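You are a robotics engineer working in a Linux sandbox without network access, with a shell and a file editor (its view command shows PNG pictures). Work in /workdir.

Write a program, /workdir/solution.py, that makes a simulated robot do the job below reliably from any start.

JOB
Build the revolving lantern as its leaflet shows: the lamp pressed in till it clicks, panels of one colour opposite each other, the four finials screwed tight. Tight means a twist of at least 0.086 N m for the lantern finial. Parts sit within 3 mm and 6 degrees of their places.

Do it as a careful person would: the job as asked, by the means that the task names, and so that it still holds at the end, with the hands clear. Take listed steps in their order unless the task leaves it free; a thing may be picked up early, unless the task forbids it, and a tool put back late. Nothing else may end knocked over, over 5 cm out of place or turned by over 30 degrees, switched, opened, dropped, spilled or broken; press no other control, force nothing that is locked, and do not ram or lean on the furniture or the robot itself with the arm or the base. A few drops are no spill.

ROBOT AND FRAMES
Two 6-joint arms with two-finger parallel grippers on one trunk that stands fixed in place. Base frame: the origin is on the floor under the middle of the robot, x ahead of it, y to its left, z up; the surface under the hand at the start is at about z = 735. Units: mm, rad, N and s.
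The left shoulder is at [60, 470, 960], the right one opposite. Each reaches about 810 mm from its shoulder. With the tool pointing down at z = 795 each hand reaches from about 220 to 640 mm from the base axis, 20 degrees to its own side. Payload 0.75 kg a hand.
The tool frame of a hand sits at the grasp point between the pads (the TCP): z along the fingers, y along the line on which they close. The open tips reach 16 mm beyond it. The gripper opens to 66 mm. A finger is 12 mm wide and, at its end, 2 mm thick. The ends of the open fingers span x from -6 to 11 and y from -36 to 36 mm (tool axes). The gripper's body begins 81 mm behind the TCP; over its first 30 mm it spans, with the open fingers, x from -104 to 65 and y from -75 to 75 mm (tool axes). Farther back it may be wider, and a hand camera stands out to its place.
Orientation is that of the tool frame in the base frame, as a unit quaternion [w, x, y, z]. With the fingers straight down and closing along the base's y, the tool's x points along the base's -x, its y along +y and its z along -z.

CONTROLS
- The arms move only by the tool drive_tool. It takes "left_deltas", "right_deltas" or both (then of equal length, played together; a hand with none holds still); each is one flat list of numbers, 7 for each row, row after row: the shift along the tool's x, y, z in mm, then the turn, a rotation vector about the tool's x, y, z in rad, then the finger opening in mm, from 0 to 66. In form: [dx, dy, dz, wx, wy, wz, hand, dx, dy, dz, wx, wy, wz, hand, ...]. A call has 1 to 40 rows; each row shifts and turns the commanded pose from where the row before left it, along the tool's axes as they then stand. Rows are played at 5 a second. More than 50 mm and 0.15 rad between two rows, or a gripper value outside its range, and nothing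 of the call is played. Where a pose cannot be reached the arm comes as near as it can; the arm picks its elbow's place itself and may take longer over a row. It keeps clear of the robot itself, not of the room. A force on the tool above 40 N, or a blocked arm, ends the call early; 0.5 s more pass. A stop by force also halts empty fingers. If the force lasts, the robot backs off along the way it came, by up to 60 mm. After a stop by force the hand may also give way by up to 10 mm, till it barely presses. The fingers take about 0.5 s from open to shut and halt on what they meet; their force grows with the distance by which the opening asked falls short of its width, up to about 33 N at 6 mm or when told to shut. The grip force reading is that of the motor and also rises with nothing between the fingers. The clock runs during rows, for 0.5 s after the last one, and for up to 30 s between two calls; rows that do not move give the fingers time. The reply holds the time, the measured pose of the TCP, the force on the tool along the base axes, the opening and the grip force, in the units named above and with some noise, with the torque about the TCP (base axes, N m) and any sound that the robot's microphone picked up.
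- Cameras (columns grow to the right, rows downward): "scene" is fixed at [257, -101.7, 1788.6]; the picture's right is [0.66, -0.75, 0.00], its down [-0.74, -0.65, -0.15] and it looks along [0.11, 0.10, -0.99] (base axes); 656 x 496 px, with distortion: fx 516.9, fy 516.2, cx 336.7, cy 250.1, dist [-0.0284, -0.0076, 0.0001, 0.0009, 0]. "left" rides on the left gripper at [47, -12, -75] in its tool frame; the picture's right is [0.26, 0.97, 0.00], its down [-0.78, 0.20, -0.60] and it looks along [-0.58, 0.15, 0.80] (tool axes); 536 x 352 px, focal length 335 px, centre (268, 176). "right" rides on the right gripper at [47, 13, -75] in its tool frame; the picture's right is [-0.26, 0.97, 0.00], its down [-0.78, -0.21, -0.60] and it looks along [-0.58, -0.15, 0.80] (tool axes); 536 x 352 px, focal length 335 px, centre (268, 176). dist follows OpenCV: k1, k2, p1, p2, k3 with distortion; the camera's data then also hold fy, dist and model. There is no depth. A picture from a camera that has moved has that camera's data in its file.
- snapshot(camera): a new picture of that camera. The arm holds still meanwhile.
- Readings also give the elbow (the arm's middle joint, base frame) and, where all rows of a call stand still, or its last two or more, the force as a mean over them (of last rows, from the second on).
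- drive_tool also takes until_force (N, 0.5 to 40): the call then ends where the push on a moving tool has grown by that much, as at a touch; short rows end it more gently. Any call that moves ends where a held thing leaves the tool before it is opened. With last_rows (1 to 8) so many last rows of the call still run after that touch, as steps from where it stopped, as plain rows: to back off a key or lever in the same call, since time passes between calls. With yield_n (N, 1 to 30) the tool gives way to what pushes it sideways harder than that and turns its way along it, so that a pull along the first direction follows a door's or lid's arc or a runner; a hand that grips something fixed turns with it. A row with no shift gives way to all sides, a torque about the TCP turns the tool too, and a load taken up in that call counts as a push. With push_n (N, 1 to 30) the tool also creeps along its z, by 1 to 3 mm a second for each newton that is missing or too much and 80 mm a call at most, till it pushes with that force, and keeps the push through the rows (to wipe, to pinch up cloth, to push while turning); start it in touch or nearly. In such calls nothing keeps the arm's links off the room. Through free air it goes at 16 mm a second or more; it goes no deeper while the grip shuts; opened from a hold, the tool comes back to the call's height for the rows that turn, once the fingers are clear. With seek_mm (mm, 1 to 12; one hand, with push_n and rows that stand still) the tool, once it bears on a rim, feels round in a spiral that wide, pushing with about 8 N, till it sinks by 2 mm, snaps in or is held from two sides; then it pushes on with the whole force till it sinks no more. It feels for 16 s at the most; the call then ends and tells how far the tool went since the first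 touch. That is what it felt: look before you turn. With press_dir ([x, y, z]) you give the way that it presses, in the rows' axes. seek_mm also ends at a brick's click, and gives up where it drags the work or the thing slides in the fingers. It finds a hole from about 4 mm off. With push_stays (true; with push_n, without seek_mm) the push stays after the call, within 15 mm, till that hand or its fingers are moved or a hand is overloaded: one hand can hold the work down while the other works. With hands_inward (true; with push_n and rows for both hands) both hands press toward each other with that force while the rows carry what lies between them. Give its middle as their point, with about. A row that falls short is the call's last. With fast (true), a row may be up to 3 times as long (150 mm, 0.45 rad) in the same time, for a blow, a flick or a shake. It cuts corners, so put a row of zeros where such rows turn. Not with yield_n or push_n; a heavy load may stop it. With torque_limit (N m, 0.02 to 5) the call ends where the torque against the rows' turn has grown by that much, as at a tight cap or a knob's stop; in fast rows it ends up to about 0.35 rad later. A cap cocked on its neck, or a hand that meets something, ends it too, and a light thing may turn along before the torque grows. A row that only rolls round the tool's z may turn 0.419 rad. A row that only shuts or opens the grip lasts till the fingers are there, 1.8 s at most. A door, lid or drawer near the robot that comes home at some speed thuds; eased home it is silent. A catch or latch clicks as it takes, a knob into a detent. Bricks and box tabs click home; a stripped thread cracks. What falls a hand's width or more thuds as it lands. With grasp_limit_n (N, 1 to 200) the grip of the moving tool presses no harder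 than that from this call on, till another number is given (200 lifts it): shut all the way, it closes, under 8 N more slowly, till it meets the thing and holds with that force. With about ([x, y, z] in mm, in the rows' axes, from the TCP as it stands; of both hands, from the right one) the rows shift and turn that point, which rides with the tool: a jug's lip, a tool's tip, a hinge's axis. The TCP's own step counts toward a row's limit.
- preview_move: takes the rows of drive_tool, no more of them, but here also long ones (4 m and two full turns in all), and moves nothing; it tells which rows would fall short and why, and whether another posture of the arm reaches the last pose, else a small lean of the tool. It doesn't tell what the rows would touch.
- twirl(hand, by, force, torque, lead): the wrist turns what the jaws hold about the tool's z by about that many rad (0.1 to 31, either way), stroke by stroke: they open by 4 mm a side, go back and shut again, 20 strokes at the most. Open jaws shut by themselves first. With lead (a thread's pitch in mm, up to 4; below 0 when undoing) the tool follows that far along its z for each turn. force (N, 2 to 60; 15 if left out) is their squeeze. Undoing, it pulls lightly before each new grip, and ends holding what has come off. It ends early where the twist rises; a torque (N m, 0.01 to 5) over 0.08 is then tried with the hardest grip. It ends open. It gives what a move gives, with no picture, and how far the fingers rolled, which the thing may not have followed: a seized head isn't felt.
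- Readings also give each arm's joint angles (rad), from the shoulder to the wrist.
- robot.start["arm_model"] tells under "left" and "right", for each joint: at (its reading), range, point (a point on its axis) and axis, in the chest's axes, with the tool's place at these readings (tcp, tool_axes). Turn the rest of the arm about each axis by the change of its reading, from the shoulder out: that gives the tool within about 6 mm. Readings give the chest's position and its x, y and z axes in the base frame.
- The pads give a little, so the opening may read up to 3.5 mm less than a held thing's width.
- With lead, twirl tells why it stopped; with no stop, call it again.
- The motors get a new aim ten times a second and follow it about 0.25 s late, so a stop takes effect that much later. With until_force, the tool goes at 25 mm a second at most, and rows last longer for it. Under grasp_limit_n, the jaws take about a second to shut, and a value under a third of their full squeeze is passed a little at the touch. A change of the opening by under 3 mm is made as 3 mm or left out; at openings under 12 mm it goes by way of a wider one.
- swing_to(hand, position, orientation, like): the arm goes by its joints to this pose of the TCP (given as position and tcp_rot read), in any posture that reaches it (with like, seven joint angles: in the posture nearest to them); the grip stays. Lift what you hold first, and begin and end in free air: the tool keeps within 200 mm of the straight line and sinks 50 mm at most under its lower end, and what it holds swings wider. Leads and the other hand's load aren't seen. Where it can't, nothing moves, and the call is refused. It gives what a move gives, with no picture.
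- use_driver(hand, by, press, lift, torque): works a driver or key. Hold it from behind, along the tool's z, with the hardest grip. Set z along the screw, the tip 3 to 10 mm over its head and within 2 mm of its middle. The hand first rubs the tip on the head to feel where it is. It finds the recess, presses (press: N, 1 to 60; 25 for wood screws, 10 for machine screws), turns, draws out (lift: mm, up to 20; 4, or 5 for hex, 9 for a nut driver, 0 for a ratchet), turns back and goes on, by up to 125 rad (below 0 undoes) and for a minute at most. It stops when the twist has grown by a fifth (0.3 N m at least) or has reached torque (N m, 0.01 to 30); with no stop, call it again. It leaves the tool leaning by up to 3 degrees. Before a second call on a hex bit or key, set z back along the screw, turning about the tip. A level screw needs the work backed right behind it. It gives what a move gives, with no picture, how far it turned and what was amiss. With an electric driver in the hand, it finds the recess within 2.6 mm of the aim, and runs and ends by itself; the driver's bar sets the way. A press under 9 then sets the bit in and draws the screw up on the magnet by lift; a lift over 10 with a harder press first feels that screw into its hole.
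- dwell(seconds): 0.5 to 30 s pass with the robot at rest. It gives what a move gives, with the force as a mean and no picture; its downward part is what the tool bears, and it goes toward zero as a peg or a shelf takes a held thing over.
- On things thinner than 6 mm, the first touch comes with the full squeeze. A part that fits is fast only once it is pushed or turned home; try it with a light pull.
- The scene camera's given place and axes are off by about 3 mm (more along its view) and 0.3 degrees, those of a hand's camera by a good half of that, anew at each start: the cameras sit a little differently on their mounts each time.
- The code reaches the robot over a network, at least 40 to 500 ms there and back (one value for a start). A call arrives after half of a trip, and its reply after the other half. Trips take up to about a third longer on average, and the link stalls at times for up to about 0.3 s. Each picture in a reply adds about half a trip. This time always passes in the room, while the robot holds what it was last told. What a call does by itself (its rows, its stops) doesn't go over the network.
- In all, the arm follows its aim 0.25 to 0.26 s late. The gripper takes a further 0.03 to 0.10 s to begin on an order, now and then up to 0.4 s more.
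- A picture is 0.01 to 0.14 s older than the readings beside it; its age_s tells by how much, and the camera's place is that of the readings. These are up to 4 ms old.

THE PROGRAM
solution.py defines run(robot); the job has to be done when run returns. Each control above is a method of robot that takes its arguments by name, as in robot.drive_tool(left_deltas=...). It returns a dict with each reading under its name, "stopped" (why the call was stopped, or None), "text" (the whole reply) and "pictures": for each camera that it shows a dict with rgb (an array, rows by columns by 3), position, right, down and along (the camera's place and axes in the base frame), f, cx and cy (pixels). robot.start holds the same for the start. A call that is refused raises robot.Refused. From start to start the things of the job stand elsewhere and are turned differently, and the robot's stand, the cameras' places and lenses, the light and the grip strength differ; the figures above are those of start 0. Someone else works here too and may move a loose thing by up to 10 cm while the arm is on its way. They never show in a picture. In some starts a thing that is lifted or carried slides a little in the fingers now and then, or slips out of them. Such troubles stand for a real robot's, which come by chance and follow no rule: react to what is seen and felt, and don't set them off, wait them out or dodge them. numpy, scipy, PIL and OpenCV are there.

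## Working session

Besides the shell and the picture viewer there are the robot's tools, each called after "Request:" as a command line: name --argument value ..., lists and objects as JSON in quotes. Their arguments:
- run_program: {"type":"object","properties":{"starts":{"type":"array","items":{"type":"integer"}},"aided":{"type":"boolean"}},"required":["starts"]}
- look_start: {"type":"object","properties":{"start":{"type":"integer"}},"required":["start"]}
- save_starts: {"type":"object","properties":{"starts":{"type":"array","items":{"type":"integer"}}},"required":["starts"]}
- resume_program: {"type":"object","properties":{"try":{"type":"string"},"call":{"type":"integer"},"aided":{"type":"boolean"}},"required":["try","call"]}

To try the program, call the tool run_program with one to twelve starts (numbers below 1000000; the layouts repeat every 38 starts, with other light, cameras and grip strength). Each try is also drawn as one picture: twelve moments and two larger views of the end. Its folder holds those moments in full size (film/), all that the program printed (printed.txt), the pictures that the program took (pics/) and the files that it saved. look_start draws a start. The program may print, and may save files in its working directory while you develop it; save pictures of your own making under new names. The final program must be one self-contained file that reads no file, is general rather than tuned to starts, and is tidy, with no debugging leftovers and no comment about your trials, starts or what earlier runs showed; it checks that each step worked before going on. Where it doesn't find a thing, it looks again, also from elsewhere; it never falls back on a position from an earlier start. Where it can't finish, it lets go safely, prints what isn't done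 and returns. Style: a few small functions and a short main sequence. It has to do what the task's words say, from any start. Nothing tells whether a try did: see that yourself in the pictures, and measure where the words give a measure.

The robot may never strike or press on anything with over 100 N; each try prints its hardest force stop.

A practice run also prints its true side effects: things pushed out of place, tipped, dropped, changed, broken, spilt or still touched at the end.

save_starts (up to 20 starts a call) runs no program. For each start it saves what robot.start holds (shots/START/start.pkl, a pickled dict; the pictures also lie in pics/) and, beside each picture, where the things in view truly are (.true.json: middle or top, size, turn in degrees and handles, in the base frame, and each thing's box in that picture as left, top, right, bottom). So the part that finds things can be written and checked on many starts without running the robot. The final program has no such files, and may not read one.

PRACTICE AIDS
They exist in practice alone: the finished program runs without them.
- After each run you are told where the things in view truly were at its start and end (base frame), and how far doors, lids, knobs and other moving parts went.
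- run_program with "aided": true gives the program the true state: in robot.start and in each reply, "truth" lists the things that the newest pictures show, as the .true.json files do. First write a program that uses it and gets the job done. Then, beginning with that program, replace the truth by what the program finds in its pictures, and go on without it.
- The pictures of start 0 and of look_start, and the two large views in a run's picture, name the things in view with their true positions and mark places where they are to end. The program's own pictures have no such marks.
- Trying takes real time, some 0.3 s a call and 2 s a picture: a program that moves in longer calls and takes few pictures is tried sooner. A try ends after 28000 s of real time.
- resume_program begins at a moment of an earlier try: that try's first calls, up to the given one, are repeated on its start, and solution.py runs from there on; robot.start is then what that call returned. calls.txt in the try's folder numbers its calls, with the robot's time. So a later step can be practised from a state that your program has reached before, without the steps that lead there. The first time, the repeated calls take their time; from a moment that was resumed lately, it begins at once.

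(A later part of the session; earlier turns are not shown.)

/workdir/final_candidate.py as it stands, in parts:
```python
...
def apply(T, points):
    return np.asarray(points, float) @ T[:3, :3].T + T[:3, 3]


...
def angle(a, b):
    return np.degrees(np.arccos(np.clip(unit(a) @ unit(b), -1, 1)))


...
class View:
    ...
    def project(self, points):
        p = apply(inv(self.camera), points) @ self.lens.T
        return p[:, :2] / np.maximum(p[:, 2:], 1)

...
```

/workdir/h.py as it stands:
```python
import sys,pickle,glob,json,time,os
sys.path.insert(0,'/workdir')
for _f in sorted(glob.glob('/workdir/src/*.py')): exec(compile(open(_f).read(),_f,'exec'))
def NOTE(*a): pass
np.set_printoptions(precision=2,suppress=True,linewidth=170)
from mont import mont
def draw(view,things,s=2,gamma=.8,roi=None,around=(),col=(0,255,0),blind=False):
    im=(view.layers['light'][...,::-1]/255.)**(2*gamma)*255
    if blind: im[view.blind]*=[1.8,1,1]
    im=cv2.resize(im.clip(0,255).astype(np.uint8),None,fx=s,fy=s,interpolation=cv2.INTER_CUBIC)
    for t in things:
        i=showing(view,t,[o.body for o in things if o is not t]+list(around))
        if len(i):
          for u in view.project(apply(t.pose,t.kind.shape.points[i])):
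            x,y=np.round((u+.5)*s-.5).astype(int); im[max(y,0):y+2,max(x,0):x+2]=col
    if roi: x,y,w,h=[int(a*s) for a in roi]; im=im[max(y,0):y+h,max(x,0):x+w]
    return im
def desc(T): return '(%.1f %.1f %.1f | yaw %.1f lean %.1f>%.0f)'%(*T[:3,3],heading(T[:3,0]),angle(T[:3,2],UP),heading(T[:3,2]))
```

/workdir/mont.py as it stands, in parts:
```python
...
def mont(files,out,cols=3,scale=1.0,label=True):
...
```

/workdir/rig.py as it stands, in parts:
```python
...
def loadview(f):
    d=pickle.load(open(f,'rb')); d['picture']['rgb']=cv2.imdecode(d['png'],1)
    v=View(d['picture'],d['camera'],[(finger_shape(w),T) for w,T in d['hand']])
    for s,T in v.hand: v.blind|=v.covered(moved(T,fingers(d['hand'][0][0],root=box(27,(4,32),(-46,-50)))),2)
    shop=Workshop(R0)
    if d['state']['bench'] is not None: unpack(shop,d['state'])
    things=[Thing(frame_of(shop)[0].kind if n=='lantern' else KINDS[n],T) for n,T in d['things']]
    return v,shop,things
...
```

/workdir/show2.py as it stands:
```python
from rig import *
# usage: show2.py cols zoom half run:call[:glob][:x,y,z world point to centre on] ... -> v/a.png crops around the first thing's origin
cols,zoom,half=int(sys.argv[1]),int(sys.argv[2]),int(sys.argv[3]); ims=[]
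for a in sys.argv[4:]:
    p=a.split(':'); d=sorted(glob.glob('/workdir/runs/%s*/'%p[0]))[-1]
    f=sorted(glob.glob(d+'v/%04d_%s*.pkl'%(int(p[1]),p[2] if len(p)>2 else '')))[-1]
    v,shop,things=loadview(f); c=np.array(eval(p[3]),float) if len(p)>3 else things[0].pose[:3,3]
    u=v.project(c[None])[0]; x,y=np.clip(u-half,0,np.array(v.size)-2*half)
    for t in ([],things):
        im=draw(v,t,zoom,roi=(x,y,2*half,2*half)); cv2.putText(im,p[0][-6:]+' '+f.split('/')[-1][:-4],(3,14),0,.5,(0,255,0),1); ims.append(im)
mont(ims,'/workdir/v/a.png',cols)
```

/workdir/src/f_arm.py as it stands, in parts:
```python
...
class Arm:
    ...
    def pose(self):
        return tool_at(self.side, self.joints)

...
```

```bash
cd /workdir && tail -9 mem.txt && pkill -f "free -m"; for s in 0 2 3; do echo == $s; sed -n '/STEP 14/,$p' runs/030_start$s/log.txt | grep -E "STEP|roll|TROUBLE|height|left|>>" | cut -c1-170 | tail -42; done
```

```text
05:03:15
Mem:            3984         265        3800          13          86        3719
 05:03:15 up  6:06,  0 users,  load average: 0.00, 0.00, 0.07
05:08:15
Mem:            3984         266        3799          13          86        3718
 05:08:15 up  6:11,  0 users,  load average: 0.02, 0.01, 0.05
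05:13:15
Mem:            3984         266        3799          13          86        3718
 05:13:15 up  6:16,  0 users,  load average: 0.01, 0.01, 0.03
== 0
[750 1379s] NOTE roll 26.01 0 4.69 16.8 [-0.09  0.07 19.58] [1.6, -0.3, 6.8]
[758 1406s] NOTE roll 30.71 0 4.71 16.5 [ 0.11  0.84 17.85] [1.6, 0.6, 9.7]
[764 1428s] NOTE roll 35.41 0 4.7 16.8 [ 0.13  0.57 18.59] [0.0, -0.6, 8.2]
[769 1440s]   >> drive_tool {'stopped': 'stopped in row 11 (right hand): the torque grew by the amount asked; the commanded pose is now the measured one'}
[769 1440s] NOTE roll 36.32 1 0.9 16.8 [-0.62  0.17 18.95] [0.5, -1.0, 3.2]
[771 1447s]   >> drive_tool {'stopped': 'stopped in row 16 (right hand): the torque grew by the amount asked; the commanded pose is now the measured one'}
[771 1447s] NOTE roll 36.9 1 0.58 16.8 [-0.52  0.41 18.68] [0.7, -0.3, 3.1]
[773 1450s]   >> drive_tool {'stopped': 'stopped in row 4 (right hand): the torque grew by the amount asked; the commanded pose is now the measured one'}
[773 1450s] NOTE roll 37.1 2 0.12 16.8 [-0.53  0.29 18.59] [-0.1, 0.1, 2.6]
[775 1452s]   >> drive_tool {'stopped': 'stopped in row 3 (right hand): the torque grew by the amount asked; the commanded pose is now the measured one'}
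[775 1452s] NOTE roll 37.3 3 0.04 16.8 [-0.38  0.26 18.06] [-0.9, 0.5, 2.3]
[778 1455s] NOTE left finial 0.34 [ 0.64  0.22 -0.42  0.46  0.62  0.11] [0.5, -1.2, -4.0]
[778 1455s] === STEP 18 put a finial on cpu 124
[797 1492s] NOTE height -0.0 [ 0.33 -0.61 -0.59  2.8  -3.44 -0.37] [-5.0, -5.8, 3.7]
[800 1495s] NOTE height -0.2 [ 0.48  0.3  -0.64  2.31 -3.18 -0.23] [-4.9, -4.8, 2.0]
[800 1495s] === STEP 19 screw a finial tight cpu 129
[802 1502s] NOTE roll 2.44 0 2.44 18.6 [ 2.04 -2.7  23.51] [1.0, 0.9, 4.7]
[809 1514s] NOTE roll 7.13 0 4.69 17.7 [ 0.16  0.38 19.58] [1.5, 1.8, 2.2]
[816 1529s] NOTE roll 11.83 0 4.7 16.8 [ 1.79  0.59 19.63] [0.9, 2.3, 2.0]
[821 1540s] NOTE roll 16.52 0 4.69 16.8 [ 1.18  0.85 19.87] [-1.7, 0.6, 0.2]
[827 1551s] NOTE roll 21.21 0 4.69 16.5 [ 0.74  0.32 19.22] [-0.6, 0.2, 1.1]
[834 1565s] NOTE roll 25.89 0 4.68 16.8 [ 1.43  0.54 19.51] [0.7, 1.5, 2.1]
[842 1589s] NOTE roll 30.59 0 4.69 16.5 [ 1.6   0.09 18.66] [0.3, 1.0, 2.6]
[849 1612s] NOTE roll 35.28 0 4.7 17.7 [ 0.77 -0.63 19.62] [-0.3, -0.2, 5.0]
[855 1629s]   >> drive_tool {'stopped': 'stopped in row 28 (right hand): the torque grew by the amount asked; the commanded pose is now the measured one'}
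[855 1629s] NOTE roll 38.0 1 2.72 16.8 [ 1.13  0.07 18.42] [0.0, 0.7, 1.1]
[857 1631s]   >> drive_tool {'stopped': 'stopped in row 3 (right hand): the torque grew by the amount asked; the commanded pose is now the measured one'}
[857 1631s] NOTE roll 38.2 2 0.03 16.8 [ 1.16  0.07 18.23] [-2.9, -2.8, -1.0]
[859 1634s]   >> drive_tool {'stopped': 'stopped in row 3 (right hand): the torque grew by the amount asked; the commanded pose is now the measured one'}
[859 1634s] NOTE roll 38.4 3 0.02 16.8 [ 1.19 -0.05 18.07] [-2.3, -1.8, 0.6]
[862 1636s] NOTE left finial 0.3 [-0.5   1.81 -0.53  0.28 -0.39  0.01] [-1.0, 0.5, -3.8]
[862 1636s] === STEP 20 put a finial on cpu 129
[881 1663s] NOTE height -0.6 [ 2.68  3.07 -0.92  0.84 -1.09 -0.56] [-2.6, -1.6, 9.7]
[884 1666s] NOTE height 4.1 [-0.7   0.33  3.96 -0.1   0.58 -0.07] [-4.2, -2.4, 1.0]
[887 1669s] NOTE height -0.6 [ 1.86  2.18 -1.43  2.4  -3.8  -0.85] [-1.0, -1.3, 15.3]
[887 1669s] === STEP 21 screw a finial tight cpu 135
[889 1676s] NOTE roll 2.45 0 2.45 16.8 [ 2.21  2.83 26.3 ] [0.7, -1.3, 4.7]
[894 1684s] NOTE TROUBLE the fingers lost the finial [2.3, 1.1, 1.0]
[901 1703s] NOTE left finial 0.05 [ 2.66  5.25  0.25  0.79 -0.38 -0.01] [-2.5, -0.7, 0.2]
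[901 1703s] NOTE TROUBLE the finial didn't stay in its place [-2.5, -0.7, 0.2]
[925 1758s] NOTE TROUBLE the finial wasn't found [6.4, 0.2, 1.4]
[950 1818s] NOTE TROUBLE the finial wasn't found [5.9, 0.6, 2.3]
== 2
[754 1188s] === STEP 16 put a finial on cpu 105
[774 1210s] NOTE height -0.1 [ 0.59 -0.12 -0.38 -2.37  2.45  0.07] [0.3, 0.6, 1.9]
[777 1212s] NOTE height 1.3 [-1.06 -0.7   0.61 -3.47  4.66  0.13] [4.5, 5.4, -0.2]
[777 1212s] === STEP 17 screw a finial tight cpu 109
[779 1216s] NOTE roll 2.5 0 2.5 17.7 [ 4.69  2.49 18.36] [1.5, 2.3, -0.1]
[784 1226s] NOTE roll 7.2 0 4.7 16.8 [ 0.46 -1.25 19.09] [1.5, 1.5, 3.6]
[791 1238s] NOTE roll 11.88 0 4.68 16.8 [ 0.55 -0.76 19.8 ] [0.9, 0.5, 3.6]
[797 1249s] NOTE roll 16.58 0 4.7 16.8 [-0.2  -0.26 18.62] [1.9, 2.0, 5.6]
[802 1260s] NOTE roll 21.28 0 4.7 16.8 [-0.99 -0.76 19.01] [1.8, 1.2, 4.1]
[807 1271s] NOTE roll 25.98 0 4.7 16.8 [-0.5  -0.66 18.53] [-0.8, 0.1, 2.7]
[813 1291s] NOTE roll 30.7 0 4.72 17.1 [-0.29  0.14 17.9 ] [-0.7, -0.2, 5.9]
[820 1314s] NOTE roll 35.41 0 4.71 17.4 [-0.88 -0.44 18.9 ] [0.3, -0.7, 7.8]
[826 1330s]   >> drive_tool {'stopped': 'stopped in row 25 (right hand): the torque grew by the amount asked; the commanded pose is now the measured one'}
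[826 1330s] NOTE roll 37.76 1 2.35 17.7 [-0.01 -0.74 19.94] [0.0, 0.4, 1.2]
[828 1332s]   >> drive_tool {'stopped': 'stopped in row 3 (right hand): the torque grew by the amount asked; the commanded pose is now the measured one'}
[828 1332s] NOTE roll 37.96 2 0.06 17.4 [-0.14 -1.01 19.66] [-0.4, 0.2, 3.2]
[830 1341s]   >> drive_tool {'stopped': 'stopped in row 20 (right hand): the torque grew by the amount asked; the commanded pose is now the measured one'}
[830 1341s] NOTE roll 38.71 1 0.75 16.8 [ 0.35 -0.67 16.86] [-0.4, 1.0, 0.1]
[832 1343s]   >> drive_tool {'stopped': 'stopped in row 4 (right hand): the torque grew by the amount asked; the commanded pose is now the measured one'}
[832 1343s] NOTE roll 38.91 2 0.08 16.8 [ 0.16 -0.74 16.65] [0.3, -0.5, 2.1]
[834 1345s]   >> drive_tool {'stopped': 'stopped in row 4 (right hand): the torque grew by the amount asked; the commanded pose is now the measured one'}
[834 1345s] NOTE roll 39.11 3 0.03 16.8 [ 0.04 -0.7  16.46] [0.5, 0.7, 1.5]
[837 1347s] NOTE left finial 0.62 [-0.56 -1.03 -1.06 -0.71 -0.1  -0.6 ] [0.2, 1.1, -2.5]
[837 1347s] === STEP 18 put a finial on cpu 110
[856 1380s] NOTE height -1.9 [ 4.86  1.5  -2.82  1.51 -1.77 -0.16] [0.3, -0.1, 3.4]
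[859 1382s] NOTE height -8.3 [-0.97 -5.24 -8.59 -5.86  4.02 -0.32] [-3.2, -3.3, -0.4]
[859 1382s] === STEP 19 screw a finial tight cpu 115
[861 1387s] NOTE roll 2.44 0 2.44 17.1 [-9.27 12.35 21.6 ] [-0.1, 1.0, 0.8]
[867 1400s] NOTE roll 7.14 0 4.7 17.1 [-5.24 -3.02 18.68] [0.5, -3.9, 5.3]
[872 1410s] NOTE roll 11.84 0 4.69 15.6 [ 1.52 -1.71 19.52] [1.7, -0.5, 2.6]
[878 1422s] NOTE roll 16.53 0 4.7 18.0 [-1.93 -1.61 19.57] [0.9, -1.2, 5.2]
[885 1436s] NOTE roll 21.23 0 4.69 16.8 [-3.74 -3.35 18.74] [2.2, 0.4, 2.8]
[892 1448s] NOTE roll 25.93 0 4.7 17.4 [-0.68  1.73 19.16] [0.2, 0.3, 5.2]
[898 1470s] NOTE roll 30.63 0 4.71 18.0 [-3.24 -2.69 20.51] [2.4, 0.0, 8.0]
[905 1495s] NOTE roll 35.35 0 4.71 17.7 [ 1.18  2.21 19.83] [-1.3, -0.3, 5.1]
[911 1512s] NOTE roll 40.04 0 4.7 15.6 [ 0.5  -1.1  18.69] [2.6, 3.2, 5.6]
[918 1536s] NOTE roll 44.74 0 4.7 18.0 [ 0.    0.2  18.89] [-1.5, -1.0, 5.9]
[923 1543s] NOTE TROUBLE the fingers lost the finial [4.4, 4.6, -1.2]
[929 1554s] NOTE left finial 0.09 [-0.75  5.31  0.14 -0.16 -0.42 -0.03] [-0.4, -2.8, -0.1]
[929 1554s] NOTE TROUBLE the finial didn't stay in its place [-0.4, -2.8, -0.1]
[954 1607s] NOTE TROUBLE the finial wasn't found [7.7, 0.3, 1.2]
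[979 1658s] NOTE TROUBLE the finial wasn't found [5.9, -0.3, 2.0]
== 3
[683 1094s] NOTE roll 37.38 1 2.1 17.6 [-0.61  1.75 19.39] [1.1, 1.2, 0.1]
[685 1097s]   >> drive_tool {'stopped': 'stopped in row 4 (right hand): the torque grew by the amount asked; the commanded pose is now the measured one'}
[685 1097s] NOTE roll 37.58 2 0.11 17.6 [-0.18  2.11 19.08] [0.1, -0.8, 0.9]
[687 1099s]   >> drive_tool {'stopped': 'stopped in row 3 (right hand): the torque grew by the amount asked; the commanded pose is now the measured one'}
[687 1099s] NOTE roll 37.78 3 0.05 17.6 [ 0.17  2.46 18.79] [0.0, 0.2, 1.9]
[690 1101s] NOTE left finial 0.6 [-0.93  1.09 -1.23 -0.21 -1.25  0.23] [1.0, 0.8, -2.9]
[690 1101s] === STEP 16 put a finial on cpu 103
[710 1130s] NOTE height -0.1 [ 0.98  0.83 -0.49 -2.33  2.11  0.17] [-1.6, -0.2, 14.2]
[713 1132s] NOTE height -1.5 [-0.12 -0.66 -1.86  0.83 -1.82 -0.33] [3.1, 3.8, 1.9]
[713 1132s] === STEP 17 screw a finial tight cpu 108
[715 1137s] NOTE roll 2.5 0 2.5 16.6 [ 0.42  0.37 22.23] [1.5, 0.3, 7.7]
[720 1147s] NOTE roll 7.19 0 4.69 16.6 [ 0.09 -0.51 18.78] [1.2, 0.7, 2.9]
[725 1158s] NOTE roll 11.89 0 4.7 16.6 [-0.16 -0.68 19.76] [0.3, 0.6, 0.9]
[732 1170s] NOTE roll 16.58 0 4.69 16.6 [-0.4  -0.84 19.77] [1.7, -0.4, 2.4]
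[739 1180s] NOTE roll 21.29 0 4.71 16.6 [ 0.31 -0.76 18.66] [1.4, 0.0, 5.6]
[745 1191s] NOTE roll 25.98 0 4.69 16.6 [-0.2  -1.04 19.27] [2.0, 1.4, 2.8]
[751 1209s] NOTE roll 30.69 0 4.71 16.6 [-0.37 -1.43 19.15] [-0.5, -0.1, 7.9]
[758 1229s] NOTE roll 35.4 0 4.71 16.6 [-0.18 -1.13 18.84] [0.0, -0.9, 5.4]
[766 1248s] NOTE roll 40.08 0 4.68 16.6 [ 0.4  -0.72 18.04] [0.7, -0.1, 4.7]
[772 1260s]   >> drive_tool {'stopped': 'stopped in row 12 (right hand): the torque grew by the amount asked; the commanded pose is now the measured one'}
[772 1260s] NOTE roll 41.13 1 1.05 14.0 [-3.15  4.94 19.15] [0.4, -1.1, 2.0]
[773 1261s]   >> drive_tool {'stopped': 'stopped in row 1 (right hand): the held thing left the tool; the commanded pose is now the measured one'}
[773 1261s] NOTE TROUBLE the right arm was stopped: stopped in row 1 (right hand): the held thing left the tool; the commanded pose is now the measured one [0.8, 0.7, 1.6
[781 1276s] NOTE left finial 0.65 [ 0.12  0.14 -1.14  0.86 -1.92 -0.11] [1.8, -0.1, 1.7]
[786 1282s]   >> drive_tool {'stopped': 'stopped in row 3 (right hand): the torque grew by the amount asked; the commanded pose is now the measured one'}
[786 1282s] NOTE roll 0.51 1 0.51 16.6 [ 1.21 -0.99 17.64] [-0.7, 0.4, 0.1]
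[788 1284s]   >> drive_tool {'stopped': 'stopped in row 4 (right hand): the torque grew by the amount asked; the commanded pose is now the measured one'}
[788 1284s] NOTE roll 0.71 2 0.08 16.6 [ 0.79 -0.97 16.72] [-0.5, 0.2, 1.1]
[790 1286s]   >> drive_tool {'stopped': 'stopped in row 3 (right hand): the torque grew by the amount asked; the commanded pose is now the measured one'}
[790 1286s] NOTE roll 0.91 3 0.02 16.9 [ 0.96 -0.94 16.43] [-0.7, -1.3, 2.5]
[793 1288s] NOTE left finial 0.7 [-0.53 -0.37 -1.07 -0.34 -1.84 -0.39] [-0.1, 0.5, -3.6]
[793 1288s] === STEP 18 put a finial on cpu 111
[814 1319s] NOTE height -2.0 [ 0.1  -0.41 -2.12 -1.66  1.64 -0.11] [0.6, 0.4, 3.1]
[817 1321s] NOTE height -2.0 [-1.51 -1.11 -2.23  0.78 -0.23 -0.49] [4.4, 4.6, -0.9]
[817 1321s] === STEP 19 screw a finial tight cpu 116
[819 1326s] NOTE roll 2.19 0 2.19 17.6 [-1.28  7.81 22.66] [1.8, 3.7, 5.7]
[821 1330s]   >> drive_tool {'heard': 'thud, thud, thud, thud'}
[823 1332s] NOTE TROUBLE the fingers lost the finial [-0.5, -1.1, 0.2]
[829 1343s] NOTE left finial 0.12 [-2.54  4.73  0.01 -0.35 -0.29  0.04] [0.5, -0.2, 0.6]
[829 1343s] NOTE TROUBLE the finial didn't stay in its place [0.5, -0.2, 0.6]
[854 1394s] NOTE TROUBLE the finial wasn't found [5.9, 0.3, 1.9]
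[879 1447s] NOTE TROUBLE the finial wasn't found [4.6, -0.4, 1.2]
```

```bash
cd /workdir && grep -A1 -B0 -E "^0[345]" mem.txt | grep Mem | awk '{printf "%s ", $3}'; echo; for s in 0 2 3 4 5 6 7 8; do echo == $s; sed -n '/STEP 14/,$p' runs/030_start$s/log.txt | awk '/STEP/{n=0} /NOTE roll/{n++; if(n>2) next} {print}' | grep -E "STEP.*put|roll|TROUBLE.*lost|height|peck" | sed 's/NOTE //' | cut -c1-120 | awk '{printf "%s\n",$0}' > /tmp/s$s.txt; wc -l < /tmp/s$s.txt; done; cat /tmp/s4.txt /tmp/s6.txt /tmp/s7.txt
```

```text
320 1431 1453 1449 1446 1448 1466 1432 1408 1269 855 830 890 610 338 269 265 265 266 266 
== 0
25
== 2
25
== 3
18
== 4
11
== 5
22
== 6
11
== 7
7
== 8
36
[765 1434s] === STEP 14 put a finial on cpu 249
[784 1465s] peck [0 0] [-0.81 -1.2   2.97  0.28 -0.06 -0.27] [-4.6, -2.8, 5.7]
[786 1465s] height -0.4 [ 0.79  0.43 -0.38 -0.07  0.26 -0.15] [-4.6, -2.8, 5.7]
[789 1468s] height -1.4 [ 2.09  0.09 -1.41 -0.36  0.19 -0.59] [8.4, 5.3, 0.2]
[791 1475s] roll 2.45 0 2.45 17.9 [-2.11 -4.04 27.36] [2.9, 1.9, 3.5]
[795 1482s] TROUBLE the fingers lost the finial [4.0, 3.4, -0.2]
[826 1550s] peck [0 0] [ 0.08 -0.49  0.62 -0.08  0.13 -0.22] [-2.9, -2.3, 2.4]
[828 1550s] height -0.7 [ 1.42  1.17 -0.79 -1.46  1.65 -0.83] [-2.9, -2.3, 2.4]
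[831 1553s] height -1.4 [ 1.37  1.11 -1.46 -0.41  0.73 -0.74] [7.0, 6.5, -0.5]
[833 1559s] roll 2.35 0 2.35 16.8 [-4.11 -2.99 24.81] [3.3, 3.3, 3.5]
[836 1565s] TROUBLE the fingers lost the finial [-7.4, -4.9, 0.1]
[864 1296s] === STEP 14 put a finial on cpu 129
[882 1323s] peck [0 0] [ 0.08 -0.61  0.72  0.08 -0.01 -0.08] [2.5, 1.5, 3.3]
[884 1323s] height -1.9 [ 4.2  -0.37 -2.76 -4.04  5.97  0.27] [2.5, 1.5, 3.3]
[887 1326s] height -1.2 [-3.26 -1.71 -1.48 -1.45  2.49 -0.44] [6.9, 6.0, -0.1]
[889 1332s] roll 2.29 0 2.29 18.0 [-7.37 -1.98 25.68] [3.6, 2.0, 3.2]
[893 1339s] TROUBLE the fingers lost the finial [8.0, 5.7, 0.1]
[954 1456s] peck [0 0] [ 3.16  0.11  3.74  0.08 -0.24 -0.14] [3.6, 1.2, 9.0]
[956 1456s] height 1.5 [ 2.36  2.02  1.11 -2.19  1.71  0.22] [3.6, 1.2, 9.0]
[959 1458s] height -1.2 [ 6.39  2.42 -1.4  -3.19  2.15 -0.17] [7.0, 5.0, 1.6]
[961 1464s] roll 2.47 0 2.47 16.8 [ 0.13 -0.8  26.59] [4.8, 5.1, 4.1]
[966 1471s] TROUBLE the fingers lost the finial [5.8, 4.0, 0.1]
[623 978s] === STEP 14 put a finial on cpu 78
[640 1002s] peck [0 0] [ 0.25 -0.8   1.73  0.09 -0.18  0.08] [0.3, 1.4, 6.6]
[642 1002s] height -0.2 [-0.32  0.23 -0.57 -0.36 -2.11  0.65] [0.3, 1.4, 6.6]
[645 1005s] height -0.6 [ 1.09  0.34 -0.68  0.05 -0.75  0.7 ] [-5.2, -4.5, 0.3]
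[647 1010s] roll 2.34 0 2.34 17.1 [ 1.74  2.93 21.5 ] [5.1, 5.3, 2.2]
[654 1022s] roll 7.03 0 4.69 16.5 [-3.51  1.8  18.72] [2.0, 3.9, 0.9]
[707 1151s] TROUBLE the fingers lost the finial [2.8, 3.2, -1.0]
```

```bash
cd /workdir && sed -n '/STEP 20/,/TROUBLE/p' runs/030_start0/log.txt | cut -c1-230; python show2.py 8 4 45 030_start0:874:finial 030_start0:875:finial 030_start0:880:finial 030_start0:881:finial 030_start0:883:finial 030_start0:884:finial 030_start0:886:finial 030_start0:887:finial 2>&1 | tail -3; ls runs/030_start0/v | tail -32 | tr '\n' ' '
```

```text
[862 1636s] === STEP 20 put a finial on cpu 129
[864 1641s]   search v864 finial 0.82 0.56 0.54 0.44 (380.4 -437.4 735.0 | yaw 0.0 lean 0.0>0)
[864 1641s]   fit v864 finial 0.55 (380.7 -438.1 733.7 | yaw -0.1 lean 1.2>119) d[ 0.3 -0.6 -1.3]
[864 1641s] > next_move  finial[ 381. -438.  743.]
[864 1641s] < next_move None cpu0
[864 1641s] > pick  finial[ 381. -438.  743.] G(right [ 380.6 -437.9  753. ] tilt0 w18)
[866 1643s]   fit v866 finial 0.60 (381.0 -437.4 732.2 | yaw 0.2 lean 1.6>141) d[ 0.2  0.7 -1.5]
[869 1648s] < pick None cpu0
[874 1655s] NOTE grip finial 0.67 [-0.95 -0.21  3.96  0.55 -0.75  0.04] [ 1.1  0.4 -4. ] [-5.7, -2.6, -1.5]
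[874 1655s]   fit v[873, 874] finial 0.44 (397.1 -258.1 922.7 | yaw 31.2 lean 1.2>46) d[ 1.8 -0.1 -4. ]; lantern 0.74 (344.4 -210.0 743.4 | yaw 0.6 lean 0.3>-36) d[-0.2  1.9 -0.3]
[877 1658s] NOTE grip finial 0.69 [-1.91  0.1   4.6   0.39 -0.81  0.05] [ 1.8  1.2 -4.6] [0.7, 1.2, 2.9]
[877 1658s]   fit v[876, 877] finial 0.41 (396.1 -258.7 899.9 | yaw 30.9 lean 3.2>40) d[ 1.8  0.1 -5.1]; lantern 0.68 (344.2 -210.4 743.4 | yaw 0.6 lean 0.3>-12) d[-0.1 -0.3  0. ]
[879 1663s] NOTE peck [0 0] [ 1.1   1.29  5.81  0.55 -0.37 -0.07] [-2.6, -1.6, 9.7]
[881 1663s] NOTE grip finial 0.61 [-2.01 -0.2   5.95 -0.14 -1.22  0.02] [ 2.3  1.6 -5.8] [-2.6, -1.6, 9.7]
[881 1663s]   fit v[880, 881] finial 0.44 (399.2 -256.4 890.8 | yaw 30.4 lean 1.2>-132) d[ 0.7  0.1 -1.1]; lantern 0.70 (344.4 -210.6 743.8 | yaw 1.0 lean 0.3>-7) d[ 0.2 -0.2  0.4]
[881 1663s] NOTE height -0.6 [ 2.68  3.07 -0.92  0.84 -1.09 -0.56] [-2.6, -1.6, 9.7]
[884 1666s] NOTE grip finial 0.66 [ 0.02 -0.05  0.94  0.09 -2.5   0.02] [ 0.9  0.5 -0.9] [-4.2, -2.4, 1.0]
[884 1666s]   fit v[883, 884] finial 0.41 (394.4 -259.8 895.6 | yaw 30.7 lean 0.8>4) d[ 2.1  0.1 -5.9]; lantern 0.71 (344.0 -210.7 743.7 | yaw 0.8 lean 0.2>-11) d[-0.4 -0.1 -0.2]
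[884 1666s] NOTE height 4.1 [-0.7   0.33  3.96 -0.1   0.58 -0.07] [-4.2, -2.4, 1.0]
[887 1669s] NOTE grip finial 0.65 [-1.23 -0.03  4.65 -0.3  -2.12  0.14] [ 1.8  1.4 -4.5] [-1.0, -1.3, 15.3]
[887 1669s]   fit v[886, 887] finial 0.44 (399.8 -256.5 890.7 | yaw 30.3 lean 4.1>-147) d[0.  0.  0.4]; lantern 0.67 (344.4 -211.0 744.1 | yaw 1.1 lean 0.4>19) d[ 0.5 -0.2  0.4]
[887 1669s] NOTE height -0.6 [ 1.86  2.18 -1.43  2.4  -3.8  -0.85] [-1.0, -1.3, 15.3]
[887 1669s] SAVED 21
[887 1669s] === STEP 21 screw a finial tight cpu 135
[889 1676s] NOTE roll 2.45 0 2.45 16.8 [ 2.21  2.83 26.3 ] [0.7, -1.3, 4.7]
[894 1684s] NOTE TROUBLE the fingers lost the finial [2.3, 1.1, 1.0]
    f=sorted(glob.glob(d+'v/%04d_%s*.pkl'%(int(p[1]),p[2] if len(p)>2 else '')))[-1]
      ~~~~~~~~~~~~~~~~~~~~~~~~~~~~~~~~~~~~~~~~~~~~~~~~~~~~~~~~~~~~~~~~~~~~~~~~~~^^^^
IndexError: list index out of range
0887_finial.pkl 0899_blantern.pkl 0899_slantern.pkl 0901_bfinial.pkl 0903_blantern.pkl 0905_bfinial.pkl 0905_sfinial.pkl 0907_sfinial.pkl 0909_sfinial.pkl 0911_sfinial.pkl 0913_sfinial.pkl 0915_sfinial.pkl 0917_sfinial.pkl 0919_sfinial.pkl 0921_sfinial.pkl 0923_sfinial.pkl 0925_sfinial.pkl 0927_blantern.pkl 0927_slantern.pkl 0929_bfinial.pkl 0929_sfinial.pkl 0931_sfinial.pkl 0934_sfinial.pkl 0936_sfinial.pkl 0938_sfinial.pkl 0940_sfinial.pkl 0942_sfinial.pkl 0944_sfinial.pkl 0946_sfinial.pkl 0948_sfinial.pkl 0950_sfinial.pkl 0952_blantern.pkl 
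```

```bash
cd /workdir && python show2.py 4 4 45 030_start0:873:finial 030_start0:874:finial 030_start0:876:finial 030_start0:877:finial 030_start0:880:finial 030_start0:881:finial 030_start0:886:finial 030_start0:887:finial 2>&1 | tail -3
```

```text
(no output)
```

View /workdir/v/a.png

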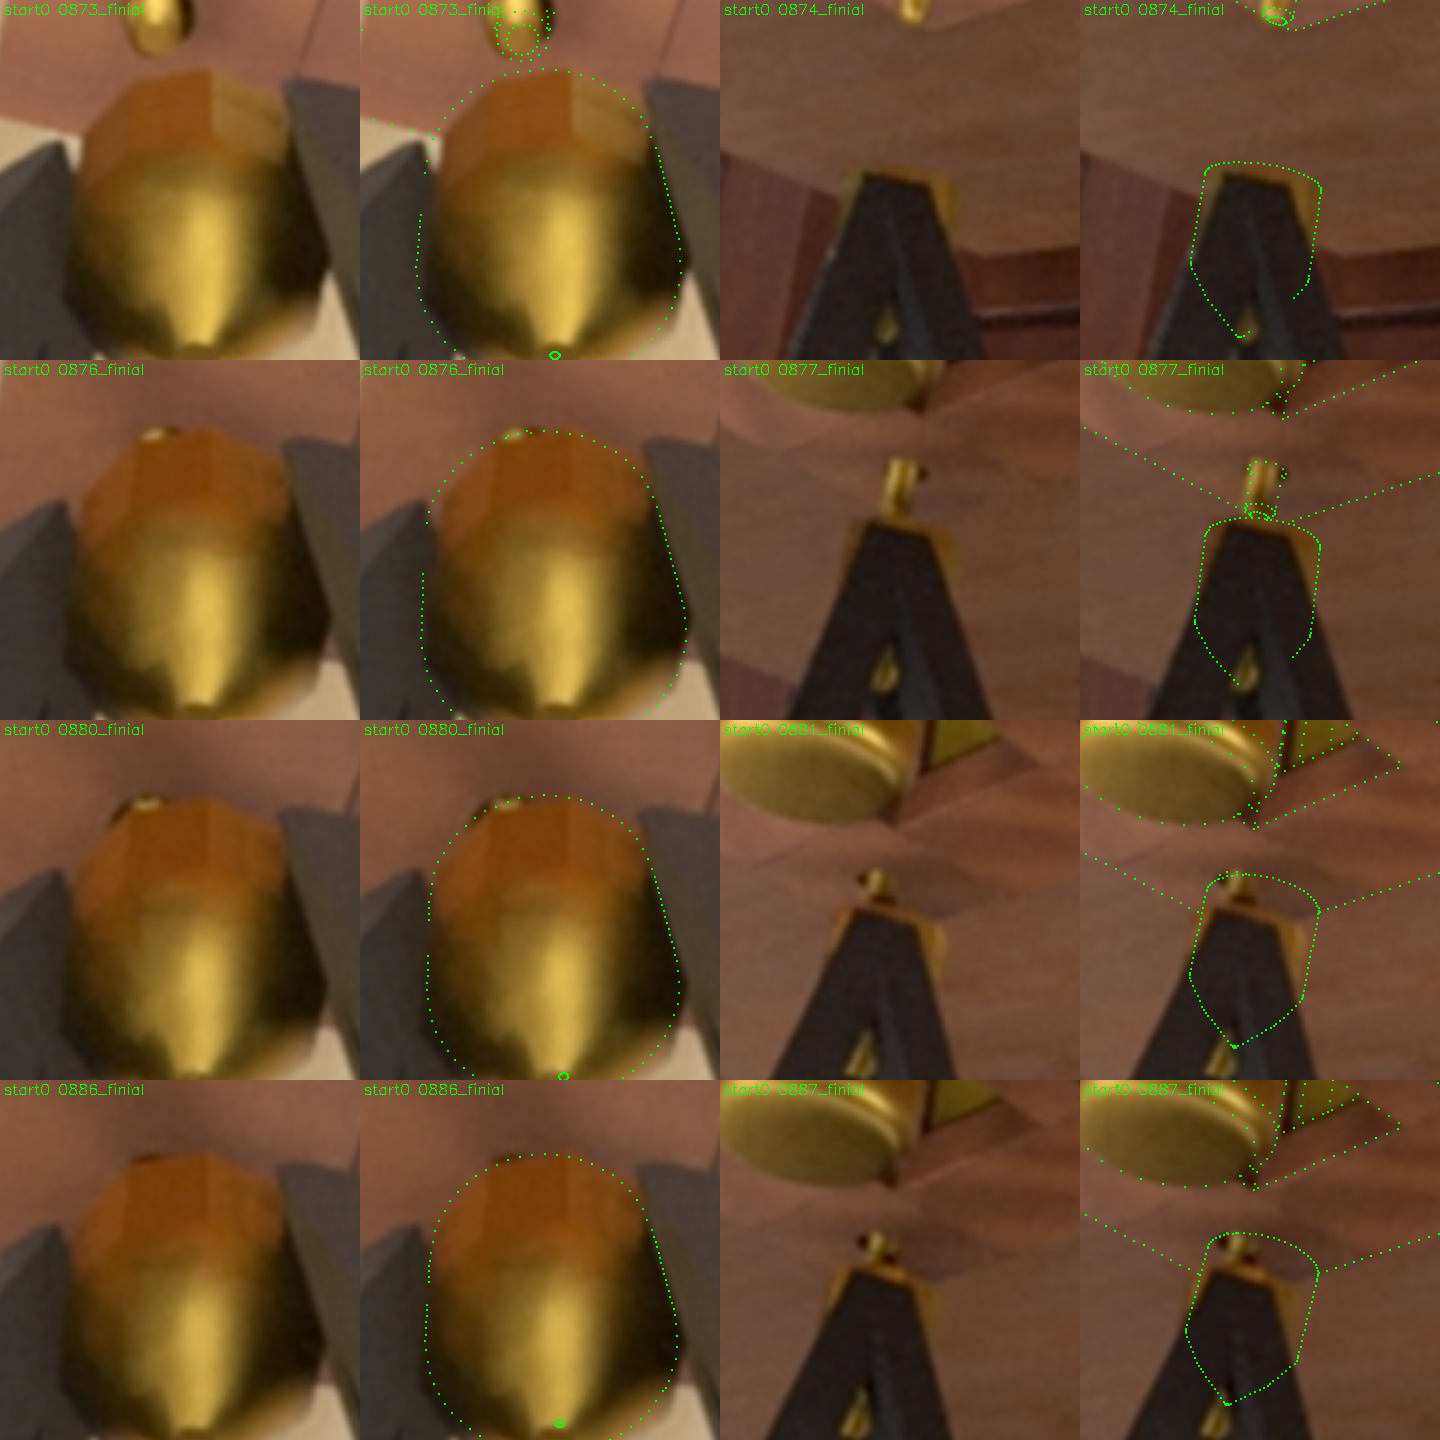

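```bash
cd /workdir && cat > t8.py <<'E'
from rig import *
ims=[]
fs=sorted(glob.glob('runs/030_start[8457]/v/*_bfinial.pkl')); rng=np.random.default_rng(1)
for f in rng.permutation(fs):
    v,shop,things=loadview(f); t=things[0]; eye=v.camera[:3,3]; d=np.linalg.norm(eye-t.heart); a=angle(eye-t.heart,t.pose[:3,2])
    if d<170 and 55<a<125:
        u=v.project(apply(t.pose,[(0,0,12)]))[0]; x,y=np.clip(u-40,0,np.array(v.size)-80)
        im=draw(v,[],4,roi=(x,y,80,80)); cv2.putText(im,'%s %s d%.0f a%.0f'%(f[14],f[18:22],d,a),(3,14),0,.5,(0,255,0),1); ims.append(im)
    if len(ims)==12: break
mont(ims,'v/a.png',4)
E
python t8.py
```

```text
(no output)
```

View /workdir/v/a.png

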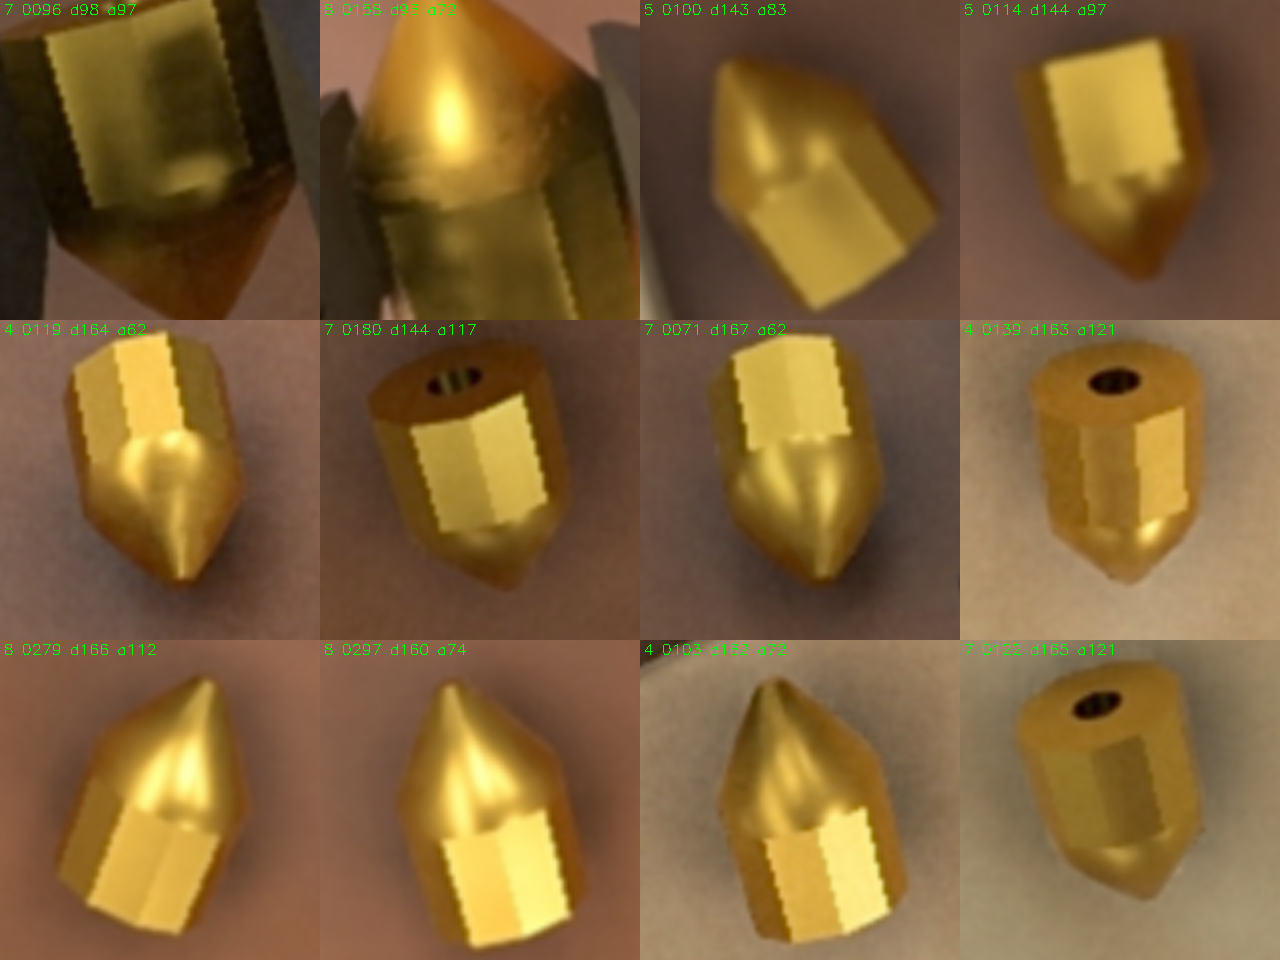

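```bash
cd /workdir && sed -n '/STEP 14/,$p' runs/030_start7/log.txt | grep -E "STEP|roll|TROUBLE|height|left|>>|lantern" | cut -c1-200 | head -24; echo; sed -n '/STEP 14/,$p' runs/030_start5/log.txt | grep -E "STEP|roll|TROUBLE|height|left|peck" | cut -c1-130 | awk '/STEP/{n=0} /NOTE roll/{n++; if(n>3) next} {print}'; cat /tmp/s8.txt | cut -c1-110
```

```text
[623 978s] === STEP 14 put a finial on cpu 78
[635 995s]   fit v[634, 635] finial 0.61 (385.3 -131.0 925.5 | yaw 29.0 lean 2.2>-165) d[ 0.5  0.2 -1.3]; lantern 0.83 (328.8 -181.6 743.7 | yaw -1.0 lean 0.5>43) d[-2.8  0.4 -0.6]
[638 998s]   fit v[637, 638] finial 0.57 (380.6 -130.9 901.4 | yaw 29.2 lean 0.8>105) d[ 0.4  0.1 -0.8]; lantern 0.80 (329.4 -181.8 744.0 | yaw -1.1 lean 0.3>63) d[ 0.5 -0.2  0.3]
[642 1002s]   fit v[641, 642] finial 0.60 (382.0 -133.3 891.2 | yaw 29.1 lean 2.4>167) d[ 1.   0.2 -2. ]; lantern 0.73 (331.0 -182.5 743.5 | yaw -1.6 lean 0.3>142) d[ 1.5 -0.8 -0.5]
[642 1002s] NOTE height -0.2 [-0.32  0.23 -0.57 -0.36 -2.11  0.65] [0.3, 1.4, 6.6]
[645 1005s]   fit v[644, 645] finial 0.63 (384.4 -135.2 891.1 | yaw 28.5 lean 1.0>179) d[ 0.9  0.1 -1.6]; lantern 0.74 (331.8 -183.8 743.5 | yaw -2.2 lean 0.2>161) d[ 0.8 -1.3 -0. ]
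[645 1005s] NOTE height -0.6 [ 1.09  0.34 -0.68  0.05 -0.75  0.7 ] [-5.2, -4.5, 0.3]
[645 1005s] === STEP 15 screw a finial tight cpu 83
[647 1010s] NOTE roll 2.34 0 2.34 17.1 [ 1.74  2.93 21.5 ] [5.1, 5.3, 2.2]
[654 1022s] NOTE roll 7.03 0 4.69 16.5 [-3.51  1.8  18.72] [2.0, 3.9, 0.9]
[661 1035s] NOTE roll 11.73 0 4.7 16.5 [-3.55  2.51 19.53] [1.4, 1.9, 0.7]
[666 1046s] NOTE roll 16.43 0 4.7 16.5 [-2.71  1.86 18.23] [0.9, 2.4, 1.7]
[672 1057s] NOTE roll 21.12 0 4.69 16.5 [-2.55  2.38 18.04] [1.8, 2.6, 4.2]
[679 1069s] NOTE roll 25.81 0 4.69 16.5 [-3.43  2.11 19.02] [-0.3, -0.5, 0.6]
[687 1094s] NOTE roll 30.5 0 4.69 16.8 [-2.82  1.95 19.13] [-1.7, -1.9, 1.1]
[694 1116s] NOTE roll 35.19 0 4.69 16.8 [-3.52  3.53 18.54] [3.6, 4.1, 3.1]
[700 1134s]   >> drive_tool {'stopped': 'stopped in row 35 (right hand): the held thing left the tool; the commanded pose is now the measured one'}
[700 1134s] NOTE roll 38.65 1 3.46 0.0 [-6.42  3.76 19.54] [-1.3, 0.6, 1.0]
[702 1144s] NOTE roll 39.88 0 1.24 0.0 [-11.48   7.92  17.16] [-0.6, 2.4, 2.5]
[707 1151s] NOTE TROUBLE the fingers lost the finial [2.8, 3.2, -1.0]
[711 1156s]   search v711 lantern 0.38 0.38 0.36 0.35 (370.8 -187.4 743.5 | yaw 32.0 lean 0.0>0)
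[711 1156s]   fit v711 lantern 0.29 (363.6 -191.3 743.4 | yaw 33.3 lean 0.1>22) d[-7.1 -3.9 -0.1]
[713 1160s]   search v713 lantern 0.46 0.42 0.42 0.40 (378.6 -188.8 743.5 | yaw 44.0 lean 0.0>0)
[713 1160s]   fit v713 lantern 0.75 (377.5 -189.9 743.9 | yaw -43.4 lean 0.2>73) d[-1.1 -1.   0.4]

[652 918s] === STEP 14 put a finial on cpu 96
[670 943s] NOTE peck [0 0] [ 1.7   0.22  1.24  0.24 -0.55  0.03] [1.8, 0.3, 5.1]
[672 943s] NOTE height -0.7 [ 0.34 -0.75 -1.23  1.44 -3.38 -0.39] [1.8, 0.3, 5.1]
[675 945s] NOTE height -0.5 [ 0.57 -0.66 -0.93  1.71 -2.25  0.71] [-4.7, -4.2, 0.0]
[675 945s] === STEP 15 screw a finial tight cpu 101
[677 950s] NOTE roll 2.34 0 2.34 18.4 [ 3.04  2.62 24.74] [3.1, 3.3, 0.4]
[682 961s] NOTE roll 7.04 0 4.7 16.6 [-1.37  0.9  20.21] [-0.4, 0.9, 0.6]
[688 974s] NOTE roll 11.75 0 4.71 16.6 [-0.79  1.68 18.97] [3.4, 2.7, 3.5]
[732 1072s] NOTE left finial 0.39 [-2.48  1.9  -0.82  0.7  -0.37 -0.04] [1.2, 1.3, -2.6]
[732 1072s] === STEP 16 put a finial on cpu 101
[750 1095s] NOTE peck [0 0] [ 0.55  0.28  1.59  0.12 -0.09 -0.01] [1.1, 0.2, 1.0]
[752 1095s] NOTE height -1.1 [ 1.5   1.09 -1.34 -1.23  2.46 -0.17] [1.1, 0.2, 1.0]
[755 1098s] NOTE height -2.0 [ 0.81 -0.99 -2.22  1.26  0.43 -0.05] [6.2, 4.0, -1.7]
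[755 1098s] === STEP 17 screw a finial tight cpu 106
[757 1101s] NOTE roll 2.17 0 2.17 16.6 [ 4.06  2.6  23.24] [1.9, 2.6, 4.6]
[763 1114s] NOTE roll 6.87 0 4.7 16.6 [-0.34  0.2  20.06] [0.9, 0.9, 6.1]
[768 1123s] NOTE roll 11.58 0 4.71 16.6 [ 0.07 -0.12 19.46] [-0.3, -0.3, 4.6]
[818 1232s] NOTE left finial 0.32 [ 1.81  0.56 -0.51  1.08 -0.54 -0.56] [1.1, -0.5, -3.5]
[818 1232s] === STEP 18 put a finial on cpu 106
[838 1270s] NOTE peck [0 0] [-0.71 -0.2   0.41 -0.01  0.17  0.08] [0.0, 0.2, 2.6]
[840 1270s] NOTE height -1.2 [-0.53 -0.45 -1.33 -1.22  2.28 -0.02] [0.0, 0.2, 2.6]
[843 1273s] NOTE height -2.5 [-0.85 -1.12 -2.52 -0.25  0.1  -0.04] [3.9, 3.9, -0.2]
[843 1273s] === STEP 19 screw a finial tight cpu 113
[845 1277s] NOTE roll 2.25 0 2.25 16.8 [-2.42  5.03 26.96] [1.8, 3.5, 5.0]
[850 1285s] NOTE TROUBLE the fingers lost the finial [-1.8, -1.9, -1.7]
[856 1296s] NOTE left finial 0.16 [-5.07  2.6  -0.24  0.38  0.01 -0.07] [-0.5, -1.4, 1.2]
[856 1296s] NOTE TROUBLE the finial didn't stay in its place [-0.5, -1.4, 1.2]
[908 1396s] NOTE peck [0 0] [ 0.52  0.16  4.5  -0.01  0.03  0.03] [-0.8, 0.0, 9.9]
[910 1396s] NOTE height 1.7 [ 0.55  0.18  1.49 -1.37  0.94  0.25] [-0.8, 0.0, 9.9]
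[913 1398s] NOTE height 0.6 [ 1.58  2.05  0.08 -4.38  2.74  0.12] [3.8, 4.4, 3.1]
[915 1404s] NOTE roll 2.42 0 2.42 16.8 [-1.67  2.95 24.3 ] [0.1, -0.8, 1.0]
[920 1415s] NOTE roll 7.12 0 4.7 16.6 [ 0.59  0.08 19.45] [1.1, 1.7, 3.0]
[977 1532s] NOTE left finial 0.25 [ 0.86 -0.4  -0.75 -0.34  0.3  -0.24] [1.1, 0.5, -2.5]
[977 1532s] NOTE TROUBLE the finial didn't stay in its place [1.1, 0.5, -2.5]
[1003 1593s] NOTE TROUBLE the finial wasn't found [5.7, 0.7, 1.7]
[733 1238s] === STEP 14 put a finial on cpu 119
[751 1266s] peck [0 0] [ 1.78  1.52  4.42  0.57 -0.76 -0.19] [5.1, 3.7, 10.0]
[753 1266s] height 2.9 [ 0.43  2.35  2.87  0.11 -0.11  0.29] [5.1, 3.7, 10.0]
[759 1273s] peck [0 0] [ 1.13  0.04  2.08  0.28 -0.25 -0.17] [2.6, 0.3, 8.0]
[761 1273s] height -1.6 [ 1.29  1.33 -1.86 -1.55  2.11  0.14] [2.6, 0.3, 8.0]
[764 1275s] height -2.4 [ 1.14  0.73 -2.55 -0.36  1.62  0.14] [7.4, 5.7, 1.2]
[766 1279s] roll 2.41 0 2.41 16.5 [-2.95 -1.28 22.15] [3.1, 2.0, 3.7]
[771 1289s] roll 7.11 0 4.7 16.5 [-0.32 -0.62 18.69] [-0.3, 0.1, -0.6]
[830 1414s] === STEP 16 put a finial on cpu 126
[846 1438s] peck [0 0] [ 2.   -0.44  2.98  0.1  -0.46  0.09] [-4.8, -2.9, 3.5]
[848 1438s] height 1.2 [ 1.75  1.4   0.3  -4.68  3.26  0.7 ] [-4.8, -2.9, 3.5]
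[851 1440s] height 1.4 [ 1.77  0.39  0.26 -5.63  5.12  0.14] [4.3, 2.9, 1.0]
[853 1446s] roll 2.56 0 2.56 17.0 [ 0.87  1.06 18.36] [1.7, 0.4, 3.6]
[860 1459s] roll 7.25 0 4.7 16.7 [-0.81 -0.95 20.09] [2.0, 3.1, 4.6]
[907 1572s] === STEP 18 put a finial on cpu 131
[925 1605s] peck [0 0] [ 1.68 -0.39  1.39 -0.15 -0.2  -0.01] [2.1, 1.9, 6.7]
[927 1605s] height 0.1 [ 2.14  1.96 -0.68 -4.11  3.28  0.35] [2.1, 1.9, 6.7]
[930 1607s] height 0.1 [ 0.92  1.11 -0.88 -5.35  4.05  0.14] [4.6, 6.0, -0.5]
[932 1613s] roll 2.4 0 2.4 16.7 [ 2.2   0.41 19.6 ] [3.7, 3.0, 2.8]
[937 1624s] roll 7.09 0 4.69 16.5 [ 1.16 -1.25 18.51] [4.2, 3.3, 4.2]
[987 1736s] === STEP 20 put a finial on cpu 137
[1003 1759s] peck [0 0] [ 0.46  0.27  5.72  0.18 -0.28 -0.05] [-2.4, -1.1, 9.4]
[1005 1759s] height 3.1 [-0.12  1.41  3.1   0.31 -0.17 -0.01] [-2.4, -1.1, 9.4]
[1010 1765s] peck [0 0] [ 0.7   1.14  5.83  0.16 -0.3  -0.02] [-1.4, -1.1, 9.2]
[1012 1765s] height 3.3 [ 0.53  2.39  3.28  0.42 -0.08  0.01] [-1.4, -1.1, 9.2]
[1018 1772s] peck [0 0] [ 0.85  1.2   5.98  0.31 -0.45  0.02] [1.7, 1.0, 11.7]
[1020 1772s] height 3.5 [0.53 2.15 3.44 0.2  0.14 0.28] [1.7, 1.0, 11.7]
[1026 1780s] peck [1.3 0. ] [ 2.13  1.35  5.94  0.21 -0.33 -0.05] [1.5, 0.9, 13.4]
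[1028 1780s] height 3.6 [ 1.61  2.68  3.57  0.05  0.04 -0.08] [1.5, 0.9, 13.4]
[1032 1785s] peck [-1.3  0. ] [ 0.75 -2.09  5.11  0.25 -0.37 -0.  ] [1.1, -0.8, 10.1]
[1034 1785s] height 2.9 [ 0.57 -1.01  2.85  0.58 -0.37 -0.02] [1.1, -0.8, 10.1]
[1040 1792s] peck [0.  1.3] [ 1.2   1.85  2.95  0.28 -0.56 -0.16] [2.1, 1.2, -0.9]
[1042 1792s] height 0.7 [ 0.33 -1.36  0.13  1.95 -3.72 -3.35] [2.1, 1.2, -0.9]
[1045 1795s] height -1.0 [ 0.76 -2.02 -1.42  1.08 -3.15  0.01] [-7.6, -5.3, -6.7]
[1047 1800s] roll 2.37 0 2.37 18.4 [-1.81  3.59 19.11] [5.6, 2.9, -2.9]
[1054 1813s] roll 7.06 0 4.69 17.3 [ 1.23  0.96 20.53] [2.4, -0.9, 1.6]
```

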